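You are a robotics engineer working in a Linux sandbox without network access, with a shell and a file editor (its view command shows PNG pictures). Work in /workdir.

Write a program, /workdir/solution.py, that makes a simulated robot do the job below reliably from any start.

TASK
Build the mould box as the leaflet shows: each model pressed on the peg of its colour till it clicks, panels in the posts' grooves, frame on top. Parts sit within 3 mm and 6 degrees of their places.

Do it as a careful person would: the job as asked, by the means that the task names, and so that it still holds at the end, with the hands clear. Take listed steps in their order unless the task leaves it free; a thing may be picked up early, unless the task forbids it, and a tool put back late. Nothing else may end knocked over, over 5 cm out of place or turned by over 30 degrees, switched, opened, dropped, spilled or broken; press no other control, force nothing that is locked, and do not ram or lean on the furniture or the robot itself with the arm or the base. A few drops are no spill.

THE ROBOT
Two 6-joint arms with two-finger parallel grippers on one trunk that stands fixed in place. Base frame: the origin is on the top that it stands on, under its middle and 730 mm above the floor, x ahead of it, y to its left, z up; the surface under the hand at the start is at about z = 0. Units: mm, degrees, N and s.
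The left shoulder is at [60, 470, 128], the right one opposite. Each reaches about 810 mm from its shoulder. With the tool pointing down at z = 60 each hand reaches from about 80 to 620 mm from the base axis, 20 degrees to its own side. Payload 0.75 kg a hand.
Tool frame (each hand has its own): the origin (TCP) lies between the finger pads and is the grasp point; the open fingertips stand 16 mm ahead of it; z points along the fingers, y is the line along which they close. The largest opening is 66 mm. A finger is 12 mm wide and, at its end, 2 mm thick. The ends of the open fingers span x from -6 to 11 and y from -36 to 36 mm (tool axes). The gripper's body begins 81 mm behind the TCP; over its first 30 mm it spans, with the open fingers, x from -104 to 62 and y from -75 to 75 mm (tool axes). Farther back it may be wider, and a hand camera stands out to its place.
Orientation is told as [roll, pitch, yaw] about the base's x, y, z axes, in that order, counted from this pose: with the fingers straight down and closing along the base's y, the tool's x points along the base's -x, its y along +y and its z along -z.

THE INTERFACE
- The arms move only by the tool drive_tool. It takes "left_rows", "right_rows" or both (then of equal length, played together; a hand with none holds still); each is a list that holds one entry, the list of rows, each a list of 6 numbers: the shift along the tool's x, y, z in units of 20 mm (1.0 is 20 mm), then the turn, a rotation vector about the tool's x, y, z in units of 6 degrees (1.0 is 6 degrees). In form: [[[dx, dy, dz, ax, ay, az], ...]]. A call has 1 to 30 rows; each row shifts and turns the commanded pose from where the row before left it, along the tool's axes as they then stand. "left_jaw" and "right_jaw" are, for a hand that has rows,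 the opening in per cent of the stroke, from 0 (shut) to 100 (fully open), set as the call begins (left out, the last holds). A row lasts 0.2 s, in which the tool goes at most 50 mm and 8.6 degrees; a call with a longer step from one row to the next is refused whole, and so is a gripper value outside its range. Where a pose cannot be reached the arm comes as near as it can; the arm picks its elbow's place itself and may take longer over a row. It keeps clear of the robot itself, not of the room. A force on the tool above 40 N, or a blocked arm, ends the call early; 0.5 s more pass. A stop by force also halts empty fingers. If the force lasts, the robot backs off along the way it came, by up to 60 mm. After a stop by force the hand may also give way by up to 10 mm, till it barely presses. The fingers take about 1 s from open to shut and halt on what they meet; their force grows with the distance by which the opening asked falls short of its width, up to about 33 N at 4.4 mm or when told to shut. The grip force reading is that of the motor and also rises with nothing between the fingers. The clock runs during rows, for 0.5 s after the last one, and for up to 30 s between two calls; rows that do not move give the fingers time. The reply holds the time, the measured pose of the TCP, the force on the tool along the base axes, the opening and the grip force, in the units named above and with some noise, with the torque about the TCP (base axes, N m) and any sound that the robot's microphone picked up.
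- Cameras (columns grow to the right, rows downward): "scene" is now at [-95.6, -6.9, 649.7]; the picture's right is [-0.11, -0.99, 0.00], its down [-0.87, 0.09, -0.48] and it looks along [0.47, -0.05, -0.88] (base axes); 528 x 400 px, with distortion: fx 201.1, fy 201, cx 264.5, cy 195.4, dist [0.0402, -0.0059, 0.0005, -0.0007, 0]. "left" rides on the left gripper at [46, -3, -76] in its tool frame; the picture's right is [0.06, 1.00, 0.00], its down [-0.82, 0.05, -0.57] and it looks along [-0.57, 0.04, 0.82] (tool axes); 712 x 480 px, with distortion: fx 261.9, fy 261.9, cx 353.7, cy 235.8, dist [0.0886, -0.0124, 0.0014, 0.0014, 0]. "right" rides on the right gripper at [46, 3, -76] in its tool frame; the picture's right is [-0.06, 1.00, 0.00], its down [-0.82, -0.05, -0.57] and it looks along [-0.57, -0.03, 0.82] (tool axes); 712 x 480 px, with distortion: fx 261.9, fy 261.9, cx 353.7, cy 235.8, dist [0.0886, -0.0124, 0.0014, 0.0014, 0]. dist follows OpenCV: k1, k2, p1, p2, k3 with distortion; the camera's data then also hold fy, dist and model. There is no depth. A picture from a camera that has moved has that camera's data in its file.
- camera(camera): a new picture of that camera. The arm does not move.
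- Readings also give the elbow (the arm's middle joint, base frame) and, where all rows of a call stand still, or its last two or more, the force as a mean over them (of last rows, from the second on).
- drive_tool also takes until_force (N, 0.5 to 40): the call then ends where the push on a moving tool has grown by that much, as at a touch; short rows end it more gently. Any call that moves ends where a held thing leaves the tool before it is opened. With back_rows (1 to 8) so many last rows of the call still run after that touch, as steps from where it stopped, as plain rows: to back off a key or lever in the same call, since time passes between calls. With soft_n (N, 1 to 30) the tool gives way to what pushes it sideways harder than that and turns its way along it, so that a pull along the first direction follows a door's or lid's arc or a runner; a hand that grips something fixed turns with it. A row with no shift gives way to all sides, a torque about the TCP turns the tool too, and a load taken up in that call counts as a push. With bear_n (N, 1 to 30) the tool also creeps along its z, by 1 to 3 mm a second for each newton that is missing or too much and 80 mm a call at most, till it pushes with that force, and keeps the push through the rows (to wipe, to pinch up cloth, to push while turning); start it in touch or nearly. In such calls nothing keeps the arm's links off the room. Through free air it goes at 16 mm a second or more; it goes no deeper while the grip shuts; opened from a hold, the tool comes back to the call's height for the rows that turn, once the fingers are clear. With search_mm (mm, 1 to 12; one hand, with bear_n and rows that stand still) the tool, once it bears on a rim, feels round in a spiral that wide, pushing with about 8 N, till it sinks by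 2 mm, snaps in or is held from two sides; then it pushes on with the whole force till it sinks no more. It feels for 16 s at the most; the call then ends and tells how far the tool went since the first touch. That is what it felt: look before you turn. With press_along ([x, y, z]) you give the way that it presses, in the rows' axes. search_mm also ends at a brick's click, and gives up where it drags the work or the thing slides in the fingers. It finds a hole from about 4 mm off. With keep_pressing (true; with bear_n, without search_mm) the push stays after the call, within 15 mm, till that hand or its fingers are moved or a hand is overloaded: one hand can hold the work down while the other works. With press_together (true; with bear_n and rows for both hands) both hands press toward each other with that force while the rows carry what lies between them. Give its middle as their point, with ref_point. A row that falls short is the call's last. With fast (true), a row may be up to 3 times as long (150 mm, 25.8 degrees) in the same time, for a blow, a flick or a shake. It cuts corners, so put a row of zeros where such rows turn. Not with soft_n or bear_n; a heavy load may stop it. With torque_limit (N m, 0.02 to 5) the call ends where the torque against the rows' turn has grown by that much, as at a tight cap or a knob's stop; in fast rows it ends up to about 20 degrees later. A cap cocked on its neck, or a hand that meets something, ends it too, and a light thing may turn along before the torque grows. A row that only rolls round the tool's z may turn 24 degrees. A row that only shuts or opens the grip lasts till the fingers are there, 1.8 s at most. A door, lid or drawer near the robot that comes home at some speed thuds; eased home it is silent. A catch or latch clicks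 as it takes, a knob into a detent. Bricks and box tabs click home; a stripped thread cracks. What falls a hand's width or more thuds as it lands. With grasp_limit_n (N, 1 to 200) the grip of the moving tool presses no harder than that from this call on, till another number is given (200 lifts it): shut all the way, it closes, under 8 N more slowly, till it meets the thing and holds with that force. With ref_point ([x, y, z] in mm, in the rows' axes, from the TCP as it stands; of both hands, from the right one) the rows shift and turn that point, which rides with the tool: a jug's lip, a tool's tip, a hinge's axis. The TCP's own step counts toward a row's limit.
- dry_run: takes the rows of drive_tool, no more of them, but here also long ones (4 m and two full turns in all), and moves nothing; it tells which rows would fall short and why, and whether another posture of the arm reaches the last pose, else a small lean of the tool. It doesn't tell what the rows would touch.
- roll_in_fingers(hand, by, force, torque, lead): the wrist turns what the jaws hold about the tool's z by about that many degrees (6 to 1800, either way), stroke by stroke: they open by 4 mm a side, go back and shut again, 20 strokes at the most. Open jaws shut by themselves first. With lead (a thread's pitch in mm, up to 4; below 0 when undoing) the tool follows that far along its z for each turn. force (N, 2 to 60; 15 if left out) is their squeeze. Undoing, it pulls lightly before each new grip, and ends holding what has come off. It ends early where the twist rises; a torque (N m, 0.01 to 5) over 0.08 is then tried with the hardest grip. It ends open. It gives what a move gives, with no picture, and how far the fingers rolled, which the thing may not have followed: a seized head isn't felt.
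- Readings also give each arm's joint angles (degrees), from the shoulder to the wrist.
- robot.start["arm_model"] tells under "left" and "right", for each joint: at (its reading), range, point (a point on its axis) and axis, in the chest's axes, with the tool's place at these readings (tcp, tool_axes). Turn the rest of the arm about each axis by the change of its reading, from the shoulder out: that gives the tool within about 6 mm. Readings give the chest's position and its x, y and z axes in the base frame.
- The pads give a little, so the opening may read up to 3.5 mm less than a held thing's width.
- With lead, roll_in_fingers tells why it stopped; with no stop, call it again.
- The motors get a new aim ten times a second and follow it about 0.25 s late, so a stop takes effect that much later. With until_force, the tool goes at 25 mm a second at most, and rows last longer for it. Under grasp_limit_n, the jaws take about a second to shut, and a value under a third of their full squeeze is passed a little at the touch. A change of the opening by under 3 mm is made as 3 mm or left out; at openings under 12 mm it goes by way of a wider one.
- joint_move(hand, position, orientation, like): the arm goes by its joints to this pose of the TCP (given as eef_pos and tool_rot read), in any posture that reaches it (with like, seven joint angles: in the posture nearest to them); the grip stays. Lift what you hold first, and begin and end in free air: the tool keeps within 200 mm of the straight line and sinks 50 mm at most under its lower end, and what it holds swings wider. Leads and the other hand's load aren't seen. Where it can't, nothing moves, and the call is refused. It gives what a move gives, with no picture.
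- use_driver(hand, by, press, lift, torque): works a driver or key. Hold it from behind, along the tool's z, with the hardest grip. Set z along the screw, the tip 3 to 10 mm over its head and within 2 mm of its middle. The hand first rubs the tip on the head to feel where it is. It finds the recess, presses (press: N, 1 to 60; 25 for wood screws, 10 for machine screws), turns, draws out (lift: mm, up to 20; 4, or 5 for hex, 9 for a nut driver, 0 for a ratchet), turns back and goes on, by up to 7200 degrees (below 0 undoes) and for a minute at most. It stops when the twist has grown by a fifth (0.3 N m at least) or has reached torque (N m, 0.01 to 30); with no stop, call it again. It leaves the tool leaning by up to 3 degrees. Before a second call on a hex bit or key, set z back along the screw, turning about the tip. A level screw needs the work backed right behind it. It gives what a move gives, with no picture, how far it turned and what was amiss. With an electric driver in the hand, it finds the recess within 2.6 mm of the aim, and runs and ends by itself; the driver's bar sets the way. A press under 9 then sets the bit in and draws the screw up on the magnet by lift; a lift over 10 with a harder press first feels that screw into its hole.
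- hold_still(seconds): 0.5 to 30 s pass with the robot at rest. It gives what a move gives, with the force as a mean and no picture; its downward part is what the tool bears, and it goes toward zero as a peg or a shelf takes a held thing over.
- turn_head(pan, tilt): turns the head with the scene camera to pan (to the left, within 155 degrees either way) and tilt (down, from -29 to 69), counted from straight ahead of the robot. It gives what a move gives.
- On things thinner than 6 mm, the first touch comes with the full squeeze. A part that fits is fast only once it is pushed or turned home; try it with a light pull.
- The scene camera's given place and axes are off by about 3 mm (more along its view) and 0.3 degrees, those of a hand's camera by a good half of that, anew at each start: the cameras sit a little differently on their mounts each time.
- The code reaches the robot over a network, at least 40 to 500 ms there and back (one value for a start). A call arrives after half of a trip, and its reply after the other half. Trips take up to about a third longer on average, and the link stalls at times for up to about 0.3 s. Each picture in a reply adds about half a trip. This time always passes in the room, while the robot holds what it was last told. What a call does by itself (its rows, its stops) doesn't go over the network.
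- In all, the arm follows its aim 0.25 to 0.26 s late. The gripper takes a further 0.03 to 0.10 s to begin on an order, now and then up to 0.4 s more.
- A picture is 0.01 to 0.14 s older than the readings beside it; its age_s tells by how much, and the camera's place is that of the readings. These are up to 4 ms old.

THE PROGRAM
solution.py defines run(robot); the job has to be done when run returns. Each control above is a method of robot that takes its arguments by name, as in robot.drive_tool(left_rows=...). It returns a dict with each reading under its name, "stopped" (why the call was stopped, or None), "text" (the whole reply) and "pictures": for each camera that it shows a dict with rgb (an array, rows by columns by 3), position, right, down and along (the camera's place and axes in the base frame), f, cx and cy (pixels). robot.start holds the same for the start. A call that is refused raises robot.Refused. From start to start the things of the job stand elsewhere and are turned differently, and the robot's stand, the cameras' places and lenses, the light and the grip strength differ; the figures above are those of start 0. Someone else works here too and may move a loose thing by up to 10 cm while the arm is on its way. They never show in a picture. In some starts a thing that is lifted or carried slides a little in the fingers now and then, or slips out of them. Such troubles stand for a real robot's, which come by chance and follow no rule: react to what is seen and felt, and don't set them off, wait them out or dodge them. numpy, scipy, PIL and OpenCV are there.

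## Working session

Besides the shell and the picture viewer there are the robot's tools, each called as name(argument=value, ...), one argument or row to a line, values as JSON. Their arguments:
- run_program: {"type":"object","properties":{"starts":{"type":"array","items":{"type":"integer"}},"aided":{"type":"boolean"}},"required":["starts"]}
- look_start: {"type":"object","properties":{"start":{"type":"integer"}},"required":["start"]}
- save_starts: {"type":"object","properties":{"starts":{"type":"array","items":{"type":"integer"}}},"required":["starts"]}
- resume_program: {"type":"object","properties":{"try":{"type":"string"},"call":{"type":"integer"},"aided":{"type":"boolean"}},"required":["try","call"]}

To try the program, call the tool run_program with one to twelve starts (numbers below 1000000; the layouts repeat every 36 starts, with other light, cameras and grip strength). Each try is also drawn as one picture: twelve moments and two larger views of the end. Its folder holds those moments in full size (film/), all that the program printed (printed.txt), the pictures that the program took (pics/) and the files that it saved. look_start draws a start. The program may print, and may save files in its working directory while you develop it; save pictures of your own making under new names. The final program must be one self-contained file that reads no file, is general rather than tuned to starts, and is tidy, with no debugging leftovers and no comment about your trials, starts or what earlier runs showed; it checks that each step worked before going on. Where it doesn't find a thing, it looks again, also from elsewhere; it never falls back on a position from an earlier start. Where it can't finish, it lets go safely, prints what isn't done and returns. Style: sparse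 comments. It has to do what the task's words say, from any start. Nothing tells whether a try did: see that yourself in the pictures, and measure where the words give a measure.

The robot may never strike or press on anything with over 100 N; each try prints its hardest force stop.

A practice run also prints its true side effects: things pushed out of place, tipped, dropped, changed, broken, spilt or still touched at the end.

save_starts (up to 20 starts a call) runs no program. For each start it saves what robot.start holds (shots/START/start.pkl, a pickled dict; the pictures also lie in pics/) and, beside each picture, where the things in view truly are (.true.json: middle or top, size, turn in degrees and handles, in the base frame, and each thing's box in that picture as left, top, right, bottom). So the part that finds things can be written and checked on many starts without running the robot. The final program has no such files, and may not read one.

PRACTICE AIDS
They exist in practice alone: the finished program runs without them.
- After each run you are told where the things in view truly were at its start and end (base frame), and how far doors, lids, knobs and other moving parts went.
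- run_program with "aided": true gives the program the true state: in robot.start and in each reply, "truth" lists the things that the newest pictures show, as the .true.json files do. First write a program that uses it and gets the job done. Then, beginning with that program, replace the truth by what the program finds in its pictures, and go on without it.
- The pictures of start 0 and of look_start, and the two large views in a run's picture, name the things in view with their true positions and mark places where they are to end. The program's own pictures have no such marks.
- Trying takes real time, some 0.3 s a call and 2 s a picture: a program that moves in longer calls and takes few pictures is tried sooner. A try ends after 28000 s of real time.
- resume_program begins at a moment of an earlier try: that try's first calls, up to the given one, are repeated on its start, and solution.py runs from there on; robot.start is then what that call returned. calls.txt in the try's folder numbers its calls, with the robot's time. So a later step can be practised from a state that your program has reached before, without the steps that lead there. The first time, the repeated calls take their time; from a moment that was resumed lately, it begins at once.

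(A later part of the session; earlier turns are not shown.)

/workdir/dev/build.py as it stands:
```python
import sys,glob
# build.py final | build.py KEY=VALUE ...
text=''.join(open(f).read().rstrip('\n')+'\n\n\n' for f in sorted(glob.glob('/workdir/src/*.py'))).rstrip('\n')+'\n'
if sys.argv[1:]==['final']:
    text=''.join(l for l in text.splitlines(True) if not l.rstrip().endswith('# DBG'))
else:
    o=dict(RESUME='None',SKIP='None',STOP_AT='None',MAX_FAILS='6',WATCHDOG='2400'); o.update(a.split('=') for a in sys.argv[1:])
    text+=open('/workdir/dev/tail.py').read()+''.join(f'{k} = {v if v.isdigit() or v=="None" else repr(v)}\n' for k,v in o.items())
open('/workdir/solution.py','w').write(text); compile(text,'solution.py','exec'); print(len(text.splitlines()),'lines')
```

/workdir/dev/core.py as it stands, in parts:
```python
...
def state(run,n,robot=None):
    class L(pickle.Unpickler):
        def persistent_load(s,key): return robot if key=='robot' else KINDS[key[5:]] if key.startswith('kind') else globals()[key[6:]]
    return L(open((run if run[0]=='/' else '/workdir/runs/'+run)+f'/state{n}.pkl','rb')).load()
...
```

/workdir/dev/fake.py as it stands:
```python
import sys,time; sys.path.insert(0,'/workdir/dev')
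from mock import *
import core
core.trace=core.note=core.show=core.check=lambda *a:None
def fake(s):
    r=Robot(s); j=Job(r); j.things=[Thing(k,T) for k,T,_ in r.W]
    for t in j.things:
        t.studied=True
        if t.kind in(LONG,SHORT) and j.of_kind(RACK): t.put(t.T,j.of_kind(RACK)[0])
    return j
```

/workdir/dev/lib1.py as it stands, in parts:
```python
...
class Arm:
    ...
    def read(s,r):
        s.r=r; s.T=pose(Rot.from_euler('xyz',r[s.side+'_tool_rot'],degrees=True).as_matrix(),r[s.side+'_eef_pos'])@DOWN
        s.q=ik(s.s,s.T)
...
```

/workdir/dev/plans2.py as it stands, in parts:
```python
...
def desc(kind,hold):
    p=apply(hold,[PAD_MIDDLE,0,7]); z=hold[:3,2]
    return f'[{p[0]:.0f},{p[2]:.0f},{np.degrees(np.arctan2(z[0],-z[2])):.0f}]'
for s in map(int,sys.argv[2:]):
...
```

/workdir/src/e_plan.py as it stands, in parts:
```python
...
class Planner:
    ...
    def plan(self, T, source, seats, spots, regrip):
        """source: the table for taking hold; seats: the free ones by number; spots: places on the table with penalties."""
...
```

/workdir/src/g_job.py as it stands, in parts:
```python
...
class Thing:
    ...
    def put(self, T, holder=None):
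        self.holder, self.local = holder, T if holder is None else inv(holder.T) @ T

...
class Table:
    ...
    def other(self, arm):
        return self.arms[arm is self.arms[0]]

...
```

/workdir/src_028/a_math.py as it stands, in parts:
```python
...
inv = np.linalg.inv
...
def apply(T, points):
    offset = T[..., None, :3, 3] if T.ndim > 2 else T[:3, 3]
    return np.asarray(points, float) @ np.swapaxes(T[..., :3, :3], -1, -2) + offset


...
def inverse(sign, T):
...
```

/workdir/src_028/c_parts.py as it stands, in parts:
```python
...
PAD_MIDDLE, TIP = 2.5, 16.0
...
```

```bash
cd /workdir; python3 dev/build.py MAX_FAILS=14 WATCHDOG=540; cd dev; (timeout 500 python3 plans2.py 1 $(seq 0 17) > /tmp/p0 2>&1 &) ; timeout 500 python3 plans2.py 1 $(seq 18 35) > /tmp/p1 2>&1; sleep 10; cat /tmp/p0 /tmp/p1; cat judge.py; python3 judge.py 028
```

```text
2111 lines
0 sh:L3.8[0,41,-30] 2s
1 lo:L5.6h[-54,41,50]>R0.3[0,41,-15] 2s
2 lo:L5.5h[-54,41,50]>R0.2[0,41,-15] 2s
3  2s
4 lo:L5.6h[55,41,-42]>R0.6[-18,41,15] 3s
5 sh:R5.5[18,41,-30] 2s
6 sh:L5.3[-18,41,30] 2s
7 lo:L5.5h[55,41,-42]>R0.6[-18,41,15] sh:L7.0h[35,41,-50]>R1.6[-18,41,15] 3s
8 lo:L5.5h[-55,41,50]>R0.2[0,41,-15] 3s
9 sh:R5.3[18,41,-30] 3s
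10 lo:L5.6h[54,41,-42]>R0.6[-18,41,15] lo:L5.5h[-55,41,50]>R0.2[0,41,-15] sh:L4.6[-18,41,30] sh:L7.3[0,41,42] 3s
11  2s
12  2s
13  2s
14 sh:L7.2h[-34,41,50]>R1.6[18,41,-15] 3s
15 sh:L7.0h[-34,41,50]>R1.6[18,41,-15] 3s
16 sh:L7.0h[-34,41,50]>R1.6[18,41,-15] 2s
17 sh:L7.0h[-34,41,50]>R1.6[18,41,-15] 2s
18  2s
19 lo:L6.3h[-54,41,42]>R1.1[18,41,-30] 2s
20 lo:L5.6h[-55,41,42]>R0.6[18,41,-15] sh:R7.3[-0,41,-42] 3s
21 sh:L5.9[-18,41,30] 2s
22 sh:L7.2h[34,41,-50]>R1.8[-18,41,15] 3s
23  2s
24  2s
25  2s
26 sh:L7.0h[-35,41,50]>R1.6[18,41,-15] 2s
27 sh:L7.7h[34,41,-42]>R1.2[0,41,30] 2s
28  3s
29 sh:R3.6[0,41,-30] 2s
30  2s
31 lo:L5.5h[-55,41,50]>R0.2[0,41,-15] sh:L7.0h[-35,41,50]>R1.6[18,41,-15] 3s
32 sh:L7.2h[-34,41,50]>R1.6[18,41,-15] 3s
33 lo:L5.5h[54,41,-50]>R0.2[0,41,15] 2s
34 lo:L5.5h[-55,41,50]>R0.2[0,41,-15] 3s
35 sh:L7.0h[-34,41,50]>R1.6[18,41,-15] 3s
# judge.py RUNPREFIX : last true pose of each part (aided runs), as offsets from its seat in the base's frame
from core import *
import glob
SEATS={'corner post':[(x,y,42) for x in(-70,70) for y in(-50,50)],'long side panel':[(0,-50,42),(0,50,42)],'short side panel':[(-70,0,42),(70,0,42)],
 'tie frame':[(0,0,74)],'model buoy':[(-38,0,36)],'model cask':[(0,0,34)],'model capstan':[(38,0,34)]}
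for d in sorted(glob.glob(f'/workdir/runs/{sys.argv[1]}_start*')):
    R=replies(d.split('/')[-1]); last={}; B=None
    for c,r in enumerate(R):
        if not c or r[0]!='camera' or not r[2].get('truth'): continue
        tr=r[2]['truth']
        for t in tr:
            if t['name']=='mould base': B=shift(*t['centre'][:2],0)@rz(t['yaw'])
        for t in tr:
            for i,s in enumerate(SEATS.get(t['name'],[])):
                off=apply(inv(B),t['centre'])-s
                if norm(off[:2])<15 and off[2]<30: last[t['name'],i]=(norm(off),t['tilt'],c)
    worst=max(last.items(),key=lambda e:e[1][0]); tilt=max(last.items(),key=lambda e:e[1][1])
    print(d[-11:],len(last),'parts; worst',worst[0][0],round(worst[1][0],1),'mm; tilt',tilt[0][0],tilt[1][1],'; oldest sight',min(v[2] for v in last.values()),'of',len(R))
028_start53 12 parts; worst short side panel 1.3 mm; tilt model cask 0 ; oldest sight 444 of 446
028_start55 12 parts; worst model buoy 1.2 mm; tilt model cask 0 ; oldest sight 447 of 449
028_start56 12 parts; worst corner post 1.2 mm; tilt model cask 0 ; oldest sight 404 of 406
028_start58 2 parts; worst model buoy 0.9 mm; tilt model cask 0 ; oldest sight 361 of 367
028_start63 12 parts; worst corner post 1.7 mm; tilt model cask 0 ; oldest sight 373 of 375Traceback (most recent call last):
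  File "/workdir/dev/judge.py", line 17, in <module>
    worst=max(last.items(),key=lambda e:e[1][0]); tilt=max(last.items(),key=lambda e:e[1][1])
ValueError: max() iterable argument is empty
```

```bash
cd /workdir/dev; sed -i 's/^    worst=max(last/    if not last: print(d[-11:],"nothing"); continue\n    worst=max(last/' judge.py; python3 judge.py 028 | tail -7; cat core.py fake.py; ls ../runs/028_start86/state3*
```

```text
028_start69 nothing
028_start70 12 parts; worst tie frame 1.4 mm; tilt model cask 0 ; oldest sight 469 of 471
028_start71 12 parts; worst corner post 1.4 mm; tilt model cask 0 ; oldest sight 415 of 417
028_start73 12 parts; worst tie frame 1.4 mm; tilt model cask 0 ; oldest sight 393 of 395
028_start76 12 parts; worst short side panel 1.7 mm; tilt model cask 0 ; oldest sight 425 of 427
028_start79 7 parts; worst corner post 1.0 mm; tilt model cask 0 ; oldest sight 566 of 577
028_start86 8 parts; worst long side panel 0.0 mm; tilt model cask 0 ; oldest sight 354 of 362
import glob,pickle,json,sys,os
def _load0(parts='abc'):
    for f in sorted(glob.glob('/workdir/src/*.py')):
        if os.path.basename(f)[0] in parts: exec(compile(open(f).read(),f,'exec'),globals())
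_load0(os.environ.get('PARTS','abcdefghi'))
np.set_printoptions(precision=2,suppress=True,linewidth=170)
def load(run,n):
    d=pickle.load(open(f'/workdir/runs/{run}/{n}.pkl','rb')); return d,list(d['pictures'].values())[0]
def canvas(rgb,z=2,gain=1.):
    return cv2.resize((255*np.clip(gain*rgb[...,::-1]/255.,0,1)**.7).astype(np.uint8),None,fx=z,fy=z,interpolation=cv2.INTER_CUBIC)
def dots(im,uv,z=2,col=(0,255,0),r=1.):
    for u in (np.asarray(uv)+.5)*z-.5:
        if abs(u).max()<1e4: cv2.circle(im,tuple((u*16).astype(int)),int(16*r),col,-1,cv2.LINE_AA,4)
    return im
def crop(im,c,h,z):
    x,y=(np.array(c)*z).astype(int); h=int(h*z)
    p=cv2.copyMakeBorder(im,2*h,2*h,2*h,2*h,0); x=np.clip(x,-h,im.shape[1]+h-1); y=np.clip(y,-h,im.shape[0]+h-1)
    return p[y+h:y+3*h,x+h:x+3*h].copy()
def sheet(ims,nc,name='a'):
    h=max(i.shape[0] for i in ims); w=max(i.shape[1] for i in ims)
    ims=[cv2.copyMakeBorder(i,0,h-i.shape[0],0,w-i.shape[1],0) for i in ims]
    while len(ims)%nc: ims.append(ims[0]*0)
    cv2.imwrite(f'/workdir/view/{name}.png',np.vstack([np.hstack(ims[i:i+nc]) for i in range(0,len(ims),nc)]))

def replies(run):
    f=open((run if run[0]=='/' else '/workdir/runs/'+run)+'/replies.pkl','rb'); out=[]
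    try:
        for _ in range(100000): out.append(pickle.load(f))
    except Exception: pass
    return out
_PF={}
def picfile(run,call):
    run=run if run[0]=='/' else '/workdir/runs/'+run
    if run not in _PF:
        R=replies(run); calls=[i for i,r in enumerate(R) if i and r[0]=='camera']
        files=sorted((f for f in glob.glob(run+'/pics/*.png') if int(os.path.basename(f).split('_')[0])>0),key=lambda f:int(os.path.basename(f).split('_')[0]))
        _PF[run]=dict(zip(calls,files[len(files)-len(calls):] if len(files)>len(calls)+1 else files))
    return _PF[run][call]

# ---- replaying states
def note(*a): pass
def show(*a): pass
def check(*a): pass
def checkpoint(*a): pass
KINDS={k.name:k for k in MODELS+[BASE,POST,FRAME,LEAFLET,LONG,SHORT,RACK]}
NAMES={"base":"mould base","post":"corner post","frame":"tie frame","long panel":"long side panel","short panel":"short side panel","cask":"model cask","buoy":"model buoy","capstan":"model capstan"}
def state(run,n,robot=None):
    class L(pickle.Unpickler):
        def persistent_load(s,key): return robot if key=='robot' else KINDS[key[5:]] if key.startswith('kind') else globals()[key[6:]]
    return L(open((run if run[0]=='/' else '/workdir/runs/'+run)+f'/state{n}.pkl','rb')).load()
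def states(run): return sorted(int(os.path.basename(f)[5:-4]) for f in glob.glob(f'/workdir/runs/{run}/state*.pkl'))
def picture(run,R,n):
    p=dict(list(R[n][2]['pictures'].values())[0]); p['rgb']=cv2.imread(picfile(run,n))[...,::-1]; return p
def truth_of(r,thing):
    c=[t for t in r['truth'] if t['name']==NAMES[thing.kind.name]]
    return min(c,key=lambda t:norm(np.array(t['centre'])-thing.middle)) if c else None
import sys,time; sys.path.insert(0,'/workdir/dev')
from mock import *
import core
core.trace=core.note=core.show=core.check=lambda *a:None
def fake(s):
    r=Robot(s); j=Job(r); j.things=[Thing(k,T) for k,T,_ in r.W]
    for t in j.things:
        t.studied=True
        if t.kind in(LONG,SHORT) and j.of_kind(RACK): t.put(t.T,j.of_kind(RACK)[0])
    return j
../runs/028_start86/state311.pkl
../runs/028_start86/state321.pkl
../runs/028_start86/state331.pkl
../runs/028_start86/state344.pkl
../runs/028_start86/state353.pkl
../runs/028_start86/state361.pkl
```

```bash
cd /workdir; head -30 dev/mock.py; (timeout -s INT 550 python3 dev/mock.py 7 > /tmp/m7 2>&1 &); timeout -s INT 550 python3 dev/mock.py 22 > /tmp/m22 2>&1; sleep 20; tail -8 /tmp/m7 /tmp/m22
```

```text
import sys,runpy,time
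sys.path.insert(0,'/workdir/dev')
from plantest import *
COL={'base':(112,112,114),'post':(50,53,58),'cask':(95,70,135),'buoy':(135,50,45),'capstan':(140,122,55),'long panel':(45,78,100),'short panel':(45,78,100),'frame':(145,72,40),'slotted block':(125,98,65),'leaflet':(150,150,150)}
def facets(h):
    H=ConvexHull(h); return h[H.simplices],H.equations[:,:3]
_F={}
def render(cam,pic,items):
    k=2; w,h=pic['rgb'].shape[1::-1]; im=np.full((h*k,w*k,3),160,np.uint8); back=inv(cam)
    def poly(P,c):
        p=apply(back,P); out=[]
        for a,b in zip(p,np.roll(p,-1,0)):
            if a[2]>10: out.append(a)
            if (a[2]>10)!=(b[2]>10): out.append(a+(b-a)*(10-a[2])/(b[2]-a[2]))
        if len(out)<3: return
        p=np.array(out); uv=((p[:,:2]/p[:,2:]*[pic['f'],pic['fy']]+[pic['cx'],pic['cy']])+.5)*k-.5
        cv2.fillConvexPoly(im,(np.clip(uv,-3e4,3e4)*16).astype(np.int32),tuple(map(float,c)),cv2.LINE_8,4)
    poly(np.c_[rectangle(180,330,270,0),np.zeros(4)],(75,115,95))
    todo=[]
    for layer,T,hull,c in items:
        key=id(hull)
        if key not in _F: _F[key]=(hull,*facets(hull))
        _,tri,n=_F[key]; tri=tri@T[:3,:3].T+T[:3,3]; n=n@T[:3,:3].T
        d=norm(tri.mean((0,1))-cam[:3,3]); vis=((cam[:3,3]-tri[:,0])*n).sum(1)>0
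        for t,m in zip(tri[vis],n[vis]): todo.append(((layer,m[2]>.9 if layer==0 else 0,-d),t,np.array(c)*(.72+.28*m@[.25,.35,.9])))
    for _,t,c in sorted(todo,key=lambda e:e[0]): poly(t,c)
    im=cv2.resize(im,(w,h),interpolation=cv2.INTER_AREA)+np.random.normal(0,1.2,(h,w,3))
    return np.clip(im,0,255).astype(np.uint8)
DISCS=[(np.vstack([circle(12,z,24,x)[:,:3] for z in(0,.4)]),COL[n]) for x,n in((-38,'buoy'),(0,'cask'),(38,'capstan'))]
FLOOR=block(-95,95,-75,75,-15,-10); lean=ry(26.5)tail: option used in invalid context -- 8
```

```bash
cd /workdir; tail -n 8 /tmp/m7; tail -n 8 /tmp/m22; cat > dev/rg.py <<'EOF'
from core import *
import time
def desc(hold):
    p=apply(hold,[PAD_MIDDLE,0,7]); z=hold[:3,2]
    return f'[{p[0]:.0f},{p[2]:.0f},{np.degrees(np.arctan2(z[0],-z[2])):.0f}]'
j=state(sys.argv[1],int(sys.argv[2]))
for t in j.things:
    t.missed=[]
    if t.grip is not None: t.grip.slack=1.75; t.grip.passing=False
t=[a.held for a in j.arms if a.held][0]; t.regrip=True
print(t.kind.name,desc(inv(t.local)),t.holder.side)
for hop in range(4):
    t0=time.time(); c=j.plan(t)
    print(c.sign,round(c.cost,1),desc(c.hold),c.seat,c.onward and desc(c.onward.hold),round(time.time()-t0,1))
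    t.put(c.goal); t.regrip=False
    if c.onward:
        a=j.arms[c.onward.sign<0]; j.other(a).held=None; a.held=t; t.holder,t.local,t.grip=a,inv(c.onward.hold),c.onward.grip; a.reading=inverse(a.sign,c.goal@c.onward.hold)-a.offsets
    if c.seat is not None: break
EOF
cd dev; for n in 331 353 361; do timeout 120 python3 rg.py 028_start86 $n; done
```

```text
The mould box is built.
calls 387 sim 919.5 real 165 cpu 153
post 0.0; post 0.5; post 0.1; post 0.7; short panel 0.3; short panel 0.1; long panel 0.0; long panel 0.0; frame 0.0; buoy 0.1; cask 0.2; capstan 0.1; The mould box is built.
calls 445 sim 1057.5 real 228 cpu 224
post 0.0; post 0.2; post 0.1; post 0.1; short panel 0.0; short panel 0.1; long panel 0.4; long panel 0.0; frame 0.2; buoy 0.1; cask 0.8; capstan 0.2; long panel [-5,48,-30] left
-1 9.0 [-5,48,-30] None [-54,41,50] 0.9
1 -0.2 [-54,41,50] None [0,41,-30] 0.3
-1 0.7 [-0,41,-30] 0 None 0.3
long panel [1,53,-12] left
-1 10.5 [1,53,-12] None [-18,11,-165] 1.6
1 1.2 [-18,11,-165] None [18,41,-30] 0.4
-1 1.1 [18,41,-30] 0 None 0.2
long panel [1,53,-12] left
-1 10.5 [1,53,-12] None [-18,11,-165] 1.2
1 1.2 [-18,11,-165] None [18,41,-30] 0.3
-1 1.1 [18,41,-30] 0 None 0.2
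```

```bash
cd /workdir; rm -rf src_029; cp -r src src_029; python3 dev/build.py MAX_FAILS=12 WATCHDOG=4000; python3 -c "import ast;ast.parse(open('solution.py').read())"; df -h /workdir | tail -1
```

```text
2111 lines
/dev/vda        252G  7.5G   74G  10% /
```

run_program(
  starts=[58,69,79,86,37,38,46,52,57,62,67,68],
  aided=true,
)

```text
start 58: the program ran to its end; ended at 1128 s after 423 calls; force stops 0; side effects: none; picture: runs/029_start58/film.png
truly, at the start (base frame, mm): mould base middle [358.0, -28.0, 12.0], turned -56.0 degrees; corner post middle [75.0, 70.0, 36.0], turned 170.0 degrees; corner post middle [459.0, 192.0, 36.0], turned 75.0 degrees; corner post middle [156.0, 17.0, 36.0], turned 7.0 degrees; corner post middle [177.0, 371.0, 36.0], turned -170.0 degrees; short side panel middle [256.0, 230.0, 34.0], turned -104.0 degrees; short side panel middle [291.0, 221.0, 34.0], turned -104.0 degrees; long side panel middle [326.0, 212.0, 34.0], turned -104.0 degrees; long side panel middle [360.0, 203.0, 34.0], turned -104.0 degrees; tie frame middle [244.0, -296.0, 6.0], turned -84.0 degrees; model buoy middle [426.0, -465.0, 13.0], turned -109.0 degrees; model cask middle [357.0, -437.0, 11.0], turned 92.0 degrees; model capstan middle [81.0, -20.0, 12.0], turned 110.0 degrees; slotted block middle [308.0, 217.0, 11.0], turned -104.0 degrees; mould box leaflet middle [593.0, -85.0, 133.0], turned -89.0 degrees; silicone tub middle [650.0, -370.0, 65.0], turned -90.0 degrees
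truly, at the end (base frame, mm): mould base middle [358.0, -27.0, 12.0], turned -56.0 degrees; corner post middle [355.0, -114.0, 42.0], turned -146.0 degrees; corner post middle [360.0, 59.0, 42.0], turned 34.0 degrees; corner post middle [438.0, -58.0, 42.0], turned -56.0 degrees; corner post middle [277.0, 3.0, 42.0], turned 124.0 degrees; short side panel middle [318.0, 30.0, 42.0], turned -146.0 degrees; short side panel middle [396.0, -86.0, 42.0], turned -146.0 degrees; long side panel middle [399.0, 2.0, 42.0], turned 124.0 degrees; long side panel middle [316.0, -56.0, 42.0], turned -56.0 degrees; tie frame middle [358.0, -27.0, 74.0], turned 124.0 degrees; model buoy middle [336.0, 4.0, 36.0], turned -83.0 degrees; model cask middle [358.0, -27.0, 34.0], turned -77.0 degrees; model capstan middle [379.0, -59.0, 34.0], turned -56.0 degrees; lamp mast middle [335.0, 490.0, 27.0], turned -90.0 degrees; tug funnel middle [320.0, 565.0, 20.0], turned -90.0 degrees; wheelhouse roof middle [245.0, 475.0, 9.0], turned -100.0 degrees
the buoy doesn't lie as it did
The mould box is built.
calls 423 sim 1127.7 real 1815 cpu 172

start 69: the program ran to its end; ended at 1415 s after 517 calls; force stops 0; side effects: none; picture: runs/029_start69/film.png
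truly, at the start (base frame, mm): mould base middle [275.0, -52.0, 12.0], turned -178.0 degrees; corner post middle [354.0, 89.0, 36.0], turned -158.0 degrees; corner post middle [410.0, -112.0, 36.0], turned -164.0 degrees; corner post middle [171.0, 126.0, 36.0], turned 169.0 degrees; corner post middle [62.0, 240.0, 36.0], turned 80.0 degrees; short side panel middle [208.0, 269.0, 34.0], turned -107.0 degrees; short side panel middle [242.0, 258.0, 34.0], turned -107.0 degrees; long side panel middle [277.0, 248.0, 34.0], turned -107.0 degrees; long side panel middle [311.0, 238.0, 34.0], turned -107.0 degrees; tie frame middle [352.0, -233.0, 6.0], turned -90.0 degrees; model buoy middle [120.0, -276.0, 13.0], turned -34.0 degrees; model cask middle [113.0, -158.0, 11.0], turned -174.0 degrees; model capstan middle [305.0, -414.0, 12.0], turned -170.0 degrees; mould box leaflet middle [560.0, -39.0, 133.0], turned -93.0 degrees; slotted block middle [260.0, 253.0, 11.0], turned -107.0 degrees; silicone tub middle [600.0, -320.0, 65.0], turned -90.0 degrees
truly, at the end (base frame, mm): mould base middle [275.0, -51.0, 12.0], turned -178.0 degrees; corner post middle [347.0, -98.0, 42.0], turned -88.0 degrees; corner post middle [207.0, -103.0, 42.0], turned -178.0 degrees; corner post middle [343.0, 2.0, 42.0], turned 2.0 degrees; corner post middle [203.0, -3.0, 42.0], turned 92.0 degrees; short side panel middle [345.0, -48.0, 42.0], turned -88.0 degrees; short side panel middle [204.0, -53.0, 42.0], turned -88.0 degrees; long side panel middle [273.0, -1.0, 42.0], turned -178.0 degrees; long side panel middle [277.0, -101.0, 42.0], turned -178.0 degrees; tie frame middle [275.0, -50.0, 74.0], turned -178.0 degrees; model buoy middle [313.0, -50.0, 36.0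], turned 160.0 degrees; model cask middle [275.0, -51.0, 34.0], turned -179.0 degrees; model capstan middle [237.0, -52.0, 34.0], turned 157.0 degrees; lamp mast middle [285.0, 540.0, 27.0], turned -90.0 degrees; anchor windlass middle [365.0, 535.0, 12.0], turned -104.0 degrees; wheelhouse roof middle [195.0, 525.0, 9.0], turned -100.0 degrees
the long panel won't go into its place as it is held
The mould box is built.
calls 517 sim 1414.6 real 2416 cpu 175

start 79: the program ran to its end; ended at 1068 s after 418 calls; force stops 0; side effects: none; picture: runs/029_start79/film.png
truly, at the start (base frame, mm): mould base middle [350.0, -122.0, 12.0], turned -16.0 degrees; corner post middle [410.0, 342.0, 36.0], turned -65.0 degrees; corner post middle [551.0, 263.0, 36.0], turned -79.0 degrees; corner post middle [214.0, 214.0, 36.0], turned 117.0 degrees; corner post middle [376.0, 79.0, 36.0], turned 87.0 degrees; short side panel middle [302.0, 233.0, 34.0], turned -108.0 degrees; short side panel middle [337.0, 222.0, 34.0], turned -108.0 degrees; long side panel middle [371.0, 211.0, 34.0], turned -108.0 degrees; long side panel middle [405.0, 199.0, 34.0], turned -108.0 degrees; tie frame middle [353.0, -400.0, 6.0], turned 100.0 degrees; model buoy middle [241.0, -277.0, 13.0], turned 178.0 degrees; model cask middle [164.0, -213.0, 11.0], turned -36.0 degrees; model capstan middle [147.0, -16.0, 12.0], turned 43.0 degrees; slotted block middle [354.0, 216.0, 11.0], turned -108.0 degrees; mould box leaflet middle [599.0, -95.0, 133.0], turned -91.0 degrees; silicone tub middle [650.0, -370.0, 65.0], turned -90.0 degrees
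truly, at the end (base frame, mm): mould base middle [350.0, -121.0, 12.0], turned -17.0 degrees; corner post middle [297.0, -53.0, 42.0], turned 73.0 degrees; corner post middle [268.0, -149.0, 42.0], turned 163.0 degrees; corner post middle [403.0, -189.0, 42.0], turned -107.0 degrees; corner post middle [431.0, -93.0, 42.0], turned -17.0 degrees; short side panel middle [283.0, -101.0, 42.0], turned 73.0 degrees; short side panel middle [417.0, -141.0, 42.0], turned 73.0 degrees; long side panel middle [364.0, -73.0, 42.0], turned 164.0 degrees; long side panel middle [335.0, -169.0, 42.0], turned -16.0 degrees; tie frame middle [350.0, -121.0, 74.0], turned 163.0 degrees; model buoy middle [313.0, -111.0, 36.0], turned 118.0 degrees; model cask middle [350.0, -121.0, 34.0], turned 119.0 degrees; model capstan middle [386.0, -132.0, 34.0], turned -96.0 degrees; lamp mast middle [335.0, 490.0, 27.0], turned -90.0 degrees; wheelhouse roof middle [245.0, 475.0, 9.0], turned -100.0 degrees; tug funnel middle [320.0, 565.0, 20.0], turned -90.0 degrees
The mould box is built.
calls 418 sim 1068.1 real 1727 cpu 131

start 86: the program ran to its end; ended at 1122 s after 376 calls; force stops 0; side effects: none; picture: runs/029_start86/film.png
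truly, at the start (base frame, mm): mould base middle [361.0, -26.0, 12.0], turned 90.0 degrees; corner post middle [219.0, 42.0, 36.0], turned 77.0 degrees; corner post middle [153.0, 263.0, 36.0], turned -140.0 degrees; corner post middle [453.0, 139.0, 36.0], turned -115.0 degrees; corner post middle [343.0, 350.0, 36.0], turned -130.0 degrees; short side panel middle [295.0, 199.0, 34.0], turned -91.0 degrees; short side panel middle [331.0, 198.0, 34.0], turned -91.0 degrees; long side panel middle [367.0, 198.0, 34.0], turned -91.0 degrees; long side panel middle [403.0, 197.0, 34.0], turned -91.0 degrees; tie frame middle [332.0, -281.0, 6.0], turned -172.0 degrees; model buoy middle [235.0, -166.0, 13.0], turned 22.0 degrees; model cask middle [125.0, -14.0, 11.0], turned 60.0 degrees; model capstan middle [99.0, -252.0, 12.0], turned -99.0 degrees; slotted block middle [349.0, 198.0, 11.0], turned -91.0 degrees; mould box leaflet middle [605.0, -90.0, 133.0], turned -90.0 degrees; silicone tub middle [650.0, -370.0, 65.0], turned -90.0 degrees
truly, at the end (base frame, mm): mould base middle [361.0, -26.0, 12.0], turned 90.0 degrees; corner post middle [411.0, -95.0, 42.0], turned -90.0 degrees; corner post middle [410.0, 45.0, 42.0], turned 0.0 degrees; corner post middle [310.0, -96.0, 42.0], turned -180.0 degrees; corner post middle [310.0, 44.0, 42.0], turned 90.0 degrees; short side panel middle [361.0, -95.0, 42.0], turned 0.0 degrees; long side panel middle [310.0, -26.0, 42.0], turned 90.0 degrees; long side panel middle [411.0, -25.0, 42.0], turned -89.0 degrees; tie frame middle [360.0, -26.0, 74.0], turned -90.0 degrees; model buoy middle [361.0, -64.0, 36.0], turned -45.0 degrees; model cask middle [361.0, -26.0, 34.0], turned -143.0 degrees;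 model capstan middle [360.0, 12.0, 34.0], turned -108.0 degrees; lamp mast middle [335.0, 490.0, 27.0], turned -90.0 degrees; tug funnel middle [320.0, 565.0, 20.0], turned -90.0 degrees; wheelhouse roof middle [245.0, 475.0, 9.0], turned -100.0 degrees; wheelhouse middle [235.0, 565.0, 15.0], turned -78.0 degrees
The mould box is built.
calls 376 sim 1122.1 real 1822 cpu 150

start 37: the program ran to its end; ended at 1010 s after 385 calls; force stops 0; side effects: none; picture: runs/029_start37/film.png
truly, at the start (base frame, mm): mould base middle [334.0, -52.0, 12.0], turned -141.0 degrees; corner post middle [122.0, -23.0, 36.0], turned 98.0 degrees; corner post middle [280.0, 340.0, 36.0], turned -9.0 degrees; corner post middle [256.0, 284.0, 36.0], turned 139.0 degrees; corner post middle [65.0, 132.0, 36.0], turned 153.0 degrees; short side panel middle [350.0, 207.0, 34.0], turned -111.0 degrees; short side panel middle [383.0, 194.0, 34.0], turned -111.0 degrees; long side panel middle [417.0, 181.0, 34.0], turned -111.0 degrees; long side panel middle [450.0, 168.0, 34.0], turned -111.0 degrees; tie frame middle [402.0, -263.0, 6.0], turned -3.0 degrees; model buoy middle [121.0, -225.0, 13.0], turned -64.0 degrees; model cask middle [315.0, -434.0, 11.0], turned -6.0 degrees; model capstan middle [428.0, -371.0, 12.0], turned 53.0 degrees; slotted block middle [400.0, 188.0, 11.0], turned -111.0 degrees; mould box leaflet middle [614.0, 15.0, 133.0], turned -92.0 degrees; silicone tub middle [650.0, -370.0, 65.0], turned -90.0 degrees
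truly, at the end (base frame, mm): mould base middle [334.0, -52.0, 12.0], turned -141.0 degrees; corner post middle [311.0, -135.0, 42.0], turned -141.0 degrees; corner post middle [357.0, 31.0, 42.0], turned 39.0 degrees; corner post middle [248.0, -57.0, 42.0], turned 129.0 degrees; corner post middle [420.0, -47.0, 42.0], turned -51.0 degrees; short side panel middle [388.0, -8.0, 42.0], turned -51.0 degrees; short side panel middle [280.0, -97.0, 42.0], turned 129.0 degrees; long side panel middle [303.0, -13.0, 42.0], turned 38.0 degrees; long side panel middle [366.0, -91.0, 42.0], turned 39.0 degrees; tie frame middle [335.0, -52.0, 74.0], turned -141.0 degrees; model buoy middle [363.0, -29.0, 36.0], turned -141.0 degrees; model cask middle [334.0, -52.0, 34.0], turned -97.0 degrees; model capstan middle [304.0, -76.0, 34.0], turned -151.0 degrees; lamp mast middle [335.0, 490.0, 27.0], turned -90.0 degrees; wheelhouse roof middle [245.0, 475.0, 9.0], turned -100.0 degrees; tug funnel middle [320.0, 565.0, 20.0], turned -90.0 degrees
The mould box is built.
calls 385 sim 1010.1 real 1730 cpu 131

start 38: the program ran to its end; ended at 1088 s after 413 calls; force stops 0; side effects: none; picture: runs/029_start38/film.png
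truly, at the start (base frame, mm): mould base middle [319.0, -39.0, 12.0], turned 21.0 degrees; corner post middle [121.0, -42.0, 36.0], turned 79.0 degrees; corner post middle [274.0, 249.0, 36.0], turned 79.0 degrees; corner post middle [159.0, 326.0, 36.0], turned 146.0 degrees; corner post middle [509.0, 257.0, 36.0], turned 18.0 degrees; short side panel middle [326.0, 154.0, 34.0], turned -76.0 degrees; short side panel middle [361.0, 162.0, 34.0], turned -76.0 degrees; long side panel middle [396.0, 170.0, 34.0], turned -76.0 degrees; long side panel middle [431.0, 179.0, 34.0], turned -76.0 degrees; tie frame middle [373.0, -381.0, 6.0], turned -130.0 degrees; model buoy middle [149.0, -314.0, 13.0], turned 145.0 degrees; model cask middle [151.0, -246.0, 11.0], turned -113.0 degrees; model capstan middle [203.0, -374.0, 12.0], turned 154.0 degrees; slotted block middle [379.0, 166.0, 11.0], turned -76.0 degrees; mould box leaflet middle [606.0, -3.0, 133.0], turned -86.0 degrees; model paint pot middle [662.0, 306.0, 24.0], turned -78.0 degrees
truly, at the end (base frame, mm): mould base middle [318.0, -38.0, 12.0], turned 21.0 degrees; corner post middle [401.0, -60.0, 42.0], turned -69.0 degrees; corner post middle [270.0, -109.0, 42.0], turned -159.0 degrees; corner post middle [235.0, -16.0, 42.0], turned 111.0 degrees; corner post middle [366.0, 34.0, 42.0], turned 20.0 degrees; short side panel middle [383.0, -13.0, 42.0], turned -69.0 degrees; short side panel middle [253.0, -63.0, 42.0], turned 111.0 degrees; long side panel middle [336.0, -85.0, 42.0], turned 21.0 degrees; long side panel middle [301.0, 9.0, 42.0], turned 21.0 degrees; tie frame middle [317.0, -38.0, 74.0], turned 21.0 degrees; model buoy middle [282.0, -51.0, 36.0], turned -153.0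 degrees; model cask middle [318.0, -38.0, 34.0], turned -159.0 degrees; model capstan middle [353.0, -24.0, 34.0], turned -14.0 degrees; lamp mast middle [335.0, 490.0, 27.0], turned -90.0 degrees; wheelhouse roof middle [245.0, 475.0, 9.0], turned -100.0 degrees; tug funnel middle [320.0, 565.0, 20.0], turned -90.0 degrees
The mould box is built.
calls 413 sim 1087.5 real 1771 cpu 153

start 46: the program ran to its end; ended at 1044 s after 391 calls; force stops 0; side effects: none; picture: runs/029_start46/film.png
truly, at the start (base frame, mm): mould base middle [359.0, -146.0, 12.0], turned -145.0 degrees; corner post middle [203.0, -82.0, 36.0], turned -31.0 degrees; corner post middle [190.0, 302.0, 36.0], turned 65.0 degrees; corner post middle [93.0, -4.0, 36.0], turned 39.0 degrees; corner post middle [443.0, 229.0, 36.0], turned -173.0 degrees; short side panel middle [284.0, 218.0, 34.0], turned -98.0 degrees; short side panel middle [320.0, 213.0, 34.0], turned -98.0 degrees; long side panel middle [356.0, 208.0, 34.0], turned -98.0 degrees; long side panel middle [391.0, 204.0, 34.0], turned -98.0 degrees; tie frame middle [272.0, -377.0, 6.0], turned -177.0 degrees; model buoy middle [107.0, -234.0, 13.0], turned -154.0 degrees; model cask middle [150.0, -170.0, 11.0], turned 155.0 degrees; model capstan middle [261.0, 107.0, 12.0], turned -175.0 degrees; slotted block middle [338.0, 211.0, 11.0], turned -98.0 degrees; mould box leaflet middle [603.0, -90.0, 133.0], turned -93.0 degrees; model paint pot middle [662.0, 306.0, 24.0], turned -78.0 degrees
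truly, at the end (base frame, mm): mould base middle [358.0, -147.0, 12.0], turned -145.0 degrees; corner post middle [444.0, -147.0, 42.0], turned -55.0 degrees; corner post middle [387.0, -65.0, 42.0], turned 35.0 degrees; corner post middle [329.0, -228.0, 42.0], turned -145.0 degrees; corner post middle [272.0, -146.0, 42.0], turned 125.0 degrees; short side panel middle [416.0, -106.0, 42.0], turned -55.0 degrees; short side panel middle [300.0, -187.0, 42.0], turned 125.0 degrees; long side panel middle [330.0, -105.0, 42.0], turned -145.0 degrees; long side panel middle [387.0, -188.0, 42.0], turned 35.0 degrees; tie frame middle [359.0, -147.0, 74.0], turned -145.0 degrees; model buoy middle [389.0, -125.0, 36.0], turned -144.0 degrees; model cask middle [358.0, -147.0, 34.0], turned -98.0 degrees; model capstan middle [327.0, -169.0, 34.0], turned 170.0 degrees; lamp mast middle [335.0, 490.0, 27.0], turned -90.0 degrees; tug funnel middle [320.0, 565.0, 20.0], turned -90.0 degrees; wheelhouse roof middle [245.0, 475.0, 9.0], turned -100.0 degrees
The mould box is built.
calls 391 sim 1044.2 real 1657 cpu 122

start 52: the program ran to its end; ended at 1123 s after 423 calls; force stops 0; side effects: none; picture: runs/029_start52/film.png
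truly, at the start (base frame, mm): mould base middle [310.0, -16.0, 12.0], turned -80.0 degrees; corner post middle [435.0, -57.0, 36.0], turned -92.0 degrees; corner post middle [254.0, 159.0, 36.0], turned 30.0 degrees; corner post middle [40.0, 189.0, 36.0], turned 26.0 degrees; corner post middle [288.0, 298.0, 36.0], turned -144.0 degrees; short side panel middle [312.0, 198.0, 34.0], turned -105.0 degrees; short side panel middle [346.0, 189.0, 34.0], turned -105.0 degrees; long side panel middle [381.0, 180.0, 34.0], turned -105.0 degrees; long side panel middle [416.0, 170.0, 34.0], turned -105.0 degrees; tie frame middle [342.0, -294.0, 6.0], turned -96.0 degrees; model buoy middle [222.0, -401.0, 13.0], turned -73.0 degrees; model cask middle [180.0, -195.0, 11.0], turned -69.0 degrees; model capstan middle [233.0, -179.0, 12.0], turned -136.0 degrees; slotted block middle [364.0, 184.0, 11.0], turned -105.0 degrees; mould box leaflet middle [598.0, -88.0, 133.0], turned -87.0 degrees; wheelhouse roof middle [245.0, 475.0, 9.0], turned -100.0 degrees
truly, at the end (base frame, mm): mould base middle [310.0, -16.0, 12.0], turned -80.0 degrees; corner post middle [274.0, -94.0, 42.0], turned -169.0 degrees; corner post middle [372.0, -75.0, 42.0], turned -80.0 degrees; corner post middle [248.0, 44.0, 42.0], turned 100.0 degrees; short side panel middle [324.0, -84.0, 42.0], turned 11.0 degrees; long side panel middle [261.0, -24.0, 42.0], turned -80.0 degrees; long side panel middle [359.0, -6.0, 42.0], turned 101.0 degrees; tie frame middle [310.0, -15.0, 74.0], turned 101.0 degrees; model buoy middle [303.0, 21.0, 36.0], turned -90.0 degrees; model cask middle [310.0, -16.0, 34.0], turned 160.0 degrees; model capstan middle [317.0, -53.0, 34.0], turned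 -59.0 degrees; lamp mast middle [335.0, 490.0, 27.0], turned -90.0 degrees; wheelhouse roof middle [245.0, 475.0, 9.0], turned -100.0 degrees; tug funnel middle [320.0, 565.0, 20.0], turned -90.0 degrees; wheelhouse middle [235.0, 565.0, 15.0], turned -78.0 degrees; tug funnel middle [390.0, 560.0, 20.0], turned -90.0 degrees
The mould box is built.
calls 423 sim 1122.5 real 1770 cpu 156

start 57: the program ran to its end; ended at 1035 s after 372 calls; force stops 0; side effects: none; picture: runs/029_start57/film.png
truly, at the start (base frame, mm): mould base middle [334.0, -25.0, 12.0], turned -26.0 degrees; corner post middle [177.0, 77.0, 36.0], turned -149.0 degrees; corner post middle [140.0, -64.0, 36.0], turned 140.0 degrees; corner post middle [219.0, 136.0, 36.0], turned -83.0 degrees; corner post middle [62.0, 323.0, 36.0], turned 124.0 degrees; short side panel middle [232.0, 270.0, 34.0], turned -96.0 degrees; short side panel middle [267.0, 266.0, 34.0], turned -96.0 degrees; long side panel middle [303.0, 262.0, 34.0], turned -96.0 degrees; long side panel middle [339.0, 258.0, 34.0], turned -96.0 degrees; tie frame middle [425.0, -342.0, 6.0], turned 128.0 degrees; model buoy middle [143.0, -237.0, 13.0], turned 118.0 degrees; model cask middle [370.0, -171.0, 11.0], turned 131.0 degrees; model capstan middle [149.0, -341.0, 12.0], turned -107.0 degrees; slotted block middle [285.0, 264.0, 11.0], turned -96.0 degrees; mould box leaflet middle [612.0, 78.0, 133.0], turned -87.0 degrees; silicone tub middle [650.0, -320.0, 65.0], turned -90.0 degrees
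truly, at the end (base frame, mm): mould base middle [333.0, -25.0, 12.0], turned -27.0 degrees; corner post middle [373.0, -101.0, 42.0], turned -117.0 degrees; corner post middle [418.0, -11.0, 42.0], turned -27.0 degrees; corner post middle [248.0, -38.0, 42.0], turned 153.0 degrees; corner post middle [292.0, 51.0, 42.0], turned 64.0 degrees; short side panel middle [270.0, 7.0, 42.0], turned 63.0 degrees; short side panel middle [395.0, -56.0, 42.0], turned 64.0 degrees; long side panel middle [355.0, 20.0, 42.0], turned 154.0 degrees; long side panel middle [310.0, -70.0, 42.0], turned 153.0 degrees; tie frame middle [333.0, -25.0, 74.0], turned 153.0 degrees; model buoy middle [299.0, -8.0, 36.0], turned 169.0 degrees; model cask middle [333.0, -25.0, 34.0], turned 167.0 degrees; model capstan middle [367.0, -42.0, 34.0], turned -61.0 degrees; lamp mast middle [335.0, 540.0, 27.0], turned -90.0 degrees; wheelhouse roof middle [245.0, 525.0, 9.0], turned -100.0 degrees; anchor windlass middle [415.0, 535.0, 12.0], turned -104.0 degrees
The mould box is built.
calls 372 sim 1035.2 real 1753 cpu 144

start 62: the program ran to its end; ended at 1135 s after 386 calls; force stops 0; side effects: none; picture: runs/029_start62/film.png
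truly, at the start (base frame, mm): mould base middle [312.0, -36.0, 12.0], turned -88.0 degrees; corner post middle [277.0, -240.0, 36.0], turned 129.0 degrees; corner post middle [456.0, 72.0, 36.0], turned -28.0 degrees; corner post middle [189.0, -75.0, 36.0], turned -54.0 degrees; corner post middle [432.0, 304.0, 36.0], turned -90.0 degrees; short side panel middle [353.0, 189.0, 34.0], turned -90.0 degrees; short side panel middle [389.0, 189.0, 34.0], turned -90.0 degrees; long side panel middle [425.0, 189.0, 34.0], turned -90.0 degrees; long side panel middle [461.0, 189.0, 34.0], turned -90.0 degrees; tie frame middle [376.0, -380.0, 6.0], turned -62.0 degrees; model buoy middle [189.0, -192.0, 13.0], turned -94.0 degrees; model cask middle [437.0, -51.0, 11.0], turned -69.0 degrees; model capstan middle [135.0, -85.0, 12.0], turned 145.0 degrees; slotted block middle [407.0, 189.0, 11.0], turned -90.0 degrees; mould box leaflet middle [598.0, -81.0, 133.0], turned -92.0 degrees; silicone tub middle [650.0, -370.0, 65.0], turned -90.0 degrees
truly, at the end (base frame, mm): mould base middle [312.0, -36.0, 12.0], turned -88.0 degrees; corner post middle [265.0, -108.0, 42.0], turned -176.0 degrees; corner post middle [365.0, -103.0, 42.0], turned -88.0 degrees; corner post middle [260.0, 32.0, 42.0], turned 92.0 degrees; short side panel middle [316.0, -105.0, 42.0], turned 2.0 degrees; long side panel middle [262.0, -37.0, 42.0], turned -88.0 degrees; long side panel middle [363.0, -33.0, 42.0], turned 93.0 degrees; tie frame middle [313.0, -36.0, 74.0], turned -87.0 degrees; model buoy middle [311.0, 2.0, 36.0], turned -88.0 degrees; model cask middle [312.0, -36.0, 34.0], turned 165.0 degrees; model capstan middle [314.0, -74.0, 34.0], turned -61.0 degrees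; lamp mast middle [335.0, 490.0, 27.0], turned -90.0 degrees; wheelhouse roof middle [245.0, 475.0, 9.0], turned -100.0 degrees; tug funnel middle [320.0, 565.0, 20.0], turned -90.0 degrees; wheelhouse middle [235.0, 565.0, 15.0], turned -78.0 degrees; tug funnel middle [390.0, 560.0, 20.0], turned -90.0 degrees
The mould box is built.
calls 386 sim 1134.8 real 1735 cpu 155

start 67: the program ran to its end; ended at 1079 s after 384 calls; force stops 0; side effects: none; picture: runs/029_start67/film.png
truly, at the start (base frame, mm): mould base middle [386.0, -70.0, 12.0], turned 80.0 degrees; corner post middle [128.0, 109.0, 36.0], turned 119.0 degrees; corner post middle [209.0, 63.0, 36.0], turned 89.0 degrees; corner post middle [204.0, 184.0, 36.0], turned 58.0 degrees; corner post middle [154.0, 297.0, 36.0], turned 173.0 degrees; short side panel middle [350.0, 180.0, 34.0], turned -104.0 degrees; short side panel middle [385.0, 171.0, 34.0], turned -104.0 degrees; long side panel middle [420.0, 162.0, 34.0], turned -104.0 degrees; long side panel middle [455.0, 153.0, 34.0], turned -104.0 degrees; tie frame middle [383.0, -328.0, 6.0], turned -7.0 degrees; model buoy middle [259.0, -88.0, 13.0], turned 71.0 degrees; model cask middle [188.0, -278.0, 11.0], turned -23.0 degrees; model capstan middle [173.0, -113.0, 12.0], turned 46.0 degrees; slotted block middle [403.0, 166.0, 11.0], turned -104.0 degrees; mould box leaflet middle [619.0, -60.0, 133.0], turned -90.0 degrees; silicone tub middle [650.0, -370.0, 65.0], turned -90.0 degrees
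truly, at the end (base frame, mm): mould base middle [385.0, -69.0, 12.0], turned 81.0 degrees; corner post middle [424.0, -146.0, 42.0], turned -99.0 degrees; corner post middle [325.0, -130.0, 42.0], turned 171.0 degrees; corner post middle [446.0, -8.0, 42.0], turned -9.0 degrees; corner post middle [348.0, 8.0, 42.0], turned 81.0 degrees; short side panel middle [397.0, 0.0, 42.0], turned 171.0 degrees; short side panel middle [375.0, -138.0, 42.0], turned -9.0 degrees; long side panel middle [336.0, -61.0, 42.0], turned 80.0 degrees; long side panel middle [435.0, -77.0, 42.0], turned -99.0 degrees; tie frame middle [386.0, -69.0, 74.0], turned -99.0 degrees; model buoy middle [379.0, -107.0, 36.0], turned 81.0 degrees; model cask middle [385.0, -69.0, 34.0], turned 143.0 degrees; model capstan middle [391.0, -32.0, 34.0], turned 139.0 degrees; lamp mast middle [335.0, 490.0, 27.0], turned -90.0 degrees; wheelhouse roof middle [245.0, 475.0, 9.0], turned -100.0 degrees; tug funnel middle [320.0, 565.0, 20.0], turned -90.0 degrees
The mould box is built.
calls 384 sim 1079.1 real 1733 cpu 122

start 68: the program ran to its end; ended at 973 s after 390 calls; force stops 0; side effects: none; picture: runs/029_start68/film.png
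truly, at the start (base frame, mm): mould base middle [331.0, -36.0, 12.0], turned -71.0 degrees; corner post middle [191.0, -57.0, 36.0], turned -159.0 degrees; corner post middle [394.0, 111.0, 36.0], turned 116.0 degrees; corner post middle [49.0, 129.0, 36.0], turned -5.0 degrees; corner post middle [174.0, 187.0, 36.0], turned -80.0 degrees; short side panel middle [271.0, 233.0, 34.0], turned -60.0 degrees; short side panel middle [303.0, 251.0, 34.0], turned -60.0 degrees; long side panel middle [334.0, 269.0, 34.0], turned -60.0 degrees; long side panel middle [365.0, 286.0, 34.0], turned -60.0 degrees; tie frame middle [432.0, -296.0, 6.0], turned -146.0 degrees; model buoy middle [19.0, -268.0, 13.0], turned -58.0 degrees; model cask middle [117.0, 2.0, 11.0], turned -78.0 degrees; model capstan middle [103.0, -149.0, 12.0], turned -43.0 degrees; mould box leaflet middle [555.0, 61.0, 133.0], turned -89.0 degrees; slotted block middle [318.0, 260.0, 11.0], turned -60.0 degrees; silicone tub middle [600.0, -320.0, 65.0], turned -90.0 degrees
truly, at the end (base frame, mm): mould base middle [330.0, -36.0, 12.0], turned -71.0 degrees; corner post middle [401.0, -86.0, 42.0], turned -71.0 degrees; corner post middle [306.0, -119.0, 42.0], turned -161.0 degrees; corner post middle [260.0, 14.0, 42.0], turned 109.0 degrees; corner post middle [354.0, 47.0, 42.0], turned 19.0 degrees; short side panel middle [353.0, -103.0, 42.0], turned -161.0 degrees; long side panel middle [378.0, -19.0, 42.0], turned -70.0 degrees; long side panel middle [283.0, -52.0, 42.0], turned -71.0 degrees; tie frame middle [331.0, -36.0, 74.0], turned -71.0 degrees; model buoy middle [318.0, 0.0, 36.0], turned 179.0 degrees; model cask middle [330.0, -36.0, 34.0], turned 114.0 degrees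; model capstan middle [343.0, -72.0, 34.0], turned -56.0 degrees; lamp mast middle [285.0, 540.0, 27.0], turned -90.0 degrees; anchor windlass middle [365.0, 535.0, 12.0], turned -104.0 degrees; tug funnel middle [340.0, 610.0, 20.0], turned -90.0 degrees; wheelhouse roof middle [195.0, 525.0, 9.0], turned -100.0 degrees
The mould box is built.
calls 390 sim 973.3 real 1623 cpu 128
```

```bash
cd /workdir
cd dev; python3 judge.py 029; grep -n "TROUBLE" ../runs/029_start*/log.txt; cat lg.sh
```

```text
029_start37 12 parts; worst model buoy 1.1 mm; tilt model cask 0 ; oldest sight 384 of 386
029_start38 12 parts; worst tie frame 1.0 mm; tilt model cask 0 ; oldest sight 412 of 414
029_start46 12 parts; worst long side panel 1.2 mm; tilt model cask 0 ; oldest sight 390 of 392
029_start52 12 parts; worst short side panel 2.1 mm; tilt model cask 0 ; oldest sight 422 of 424
029_start57 12 parts; worst corner post 1.4 mm; tilt model cask 0 ; oldest sight 371 of 373
029_start58 12 parts; worst short side panel 1.5 mm; tilt model cask 0 ; oldest sight 422 of 424
029_start62 12 parts; worst short side panel 1.8 mm; tilt model cask 0 ; oldest sight 385 of 387
029_start67 12 parts; worst corner post 1.4 mm; tilt model cask 0 ; oldest sight 383 of 385
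029_start68 12 parts; worst long side panel 1.0 mm; tilt model cask 0 ; oldest sight 389 of 391
029_start69 12 parts; worst short side panel 1.1 mm; tilt model cask 0 ; oldest sight 516 of 518
029_start79 12 parts; worst model buoy 1.3 mm; tilt model cask 0 ; oldest sight 417 of 419
029_start86 12 parts; worst corner post 1.4 mm; tilt model cask 0 ; oldest sight 375 of 377
../runs/029_start58/log.txt:216: 107  303.5 !! TROUBLE Trouble the buoy doesn't lie as it did
../runs/029_start69/log.txt:843: 375 1011.7 !! TROUBLE Trouble the long panel won't go into its place as it is held
#!/bin/bash
# lg.sh RUN [from [to]] : brief log
awk -v a=${2:-42} -v b=${3:-99999} '$1>=a && $1<=b' /workdir/runs/$1/log.txt | grep -v '   \. ' | grep -v 'fit [0-9]* base' | grep -v ' spots ' | sed -e 's/  */ /g' -e 's/\[ /[/g' -e 's/ False//' | cut -c1-${W:-130}
```

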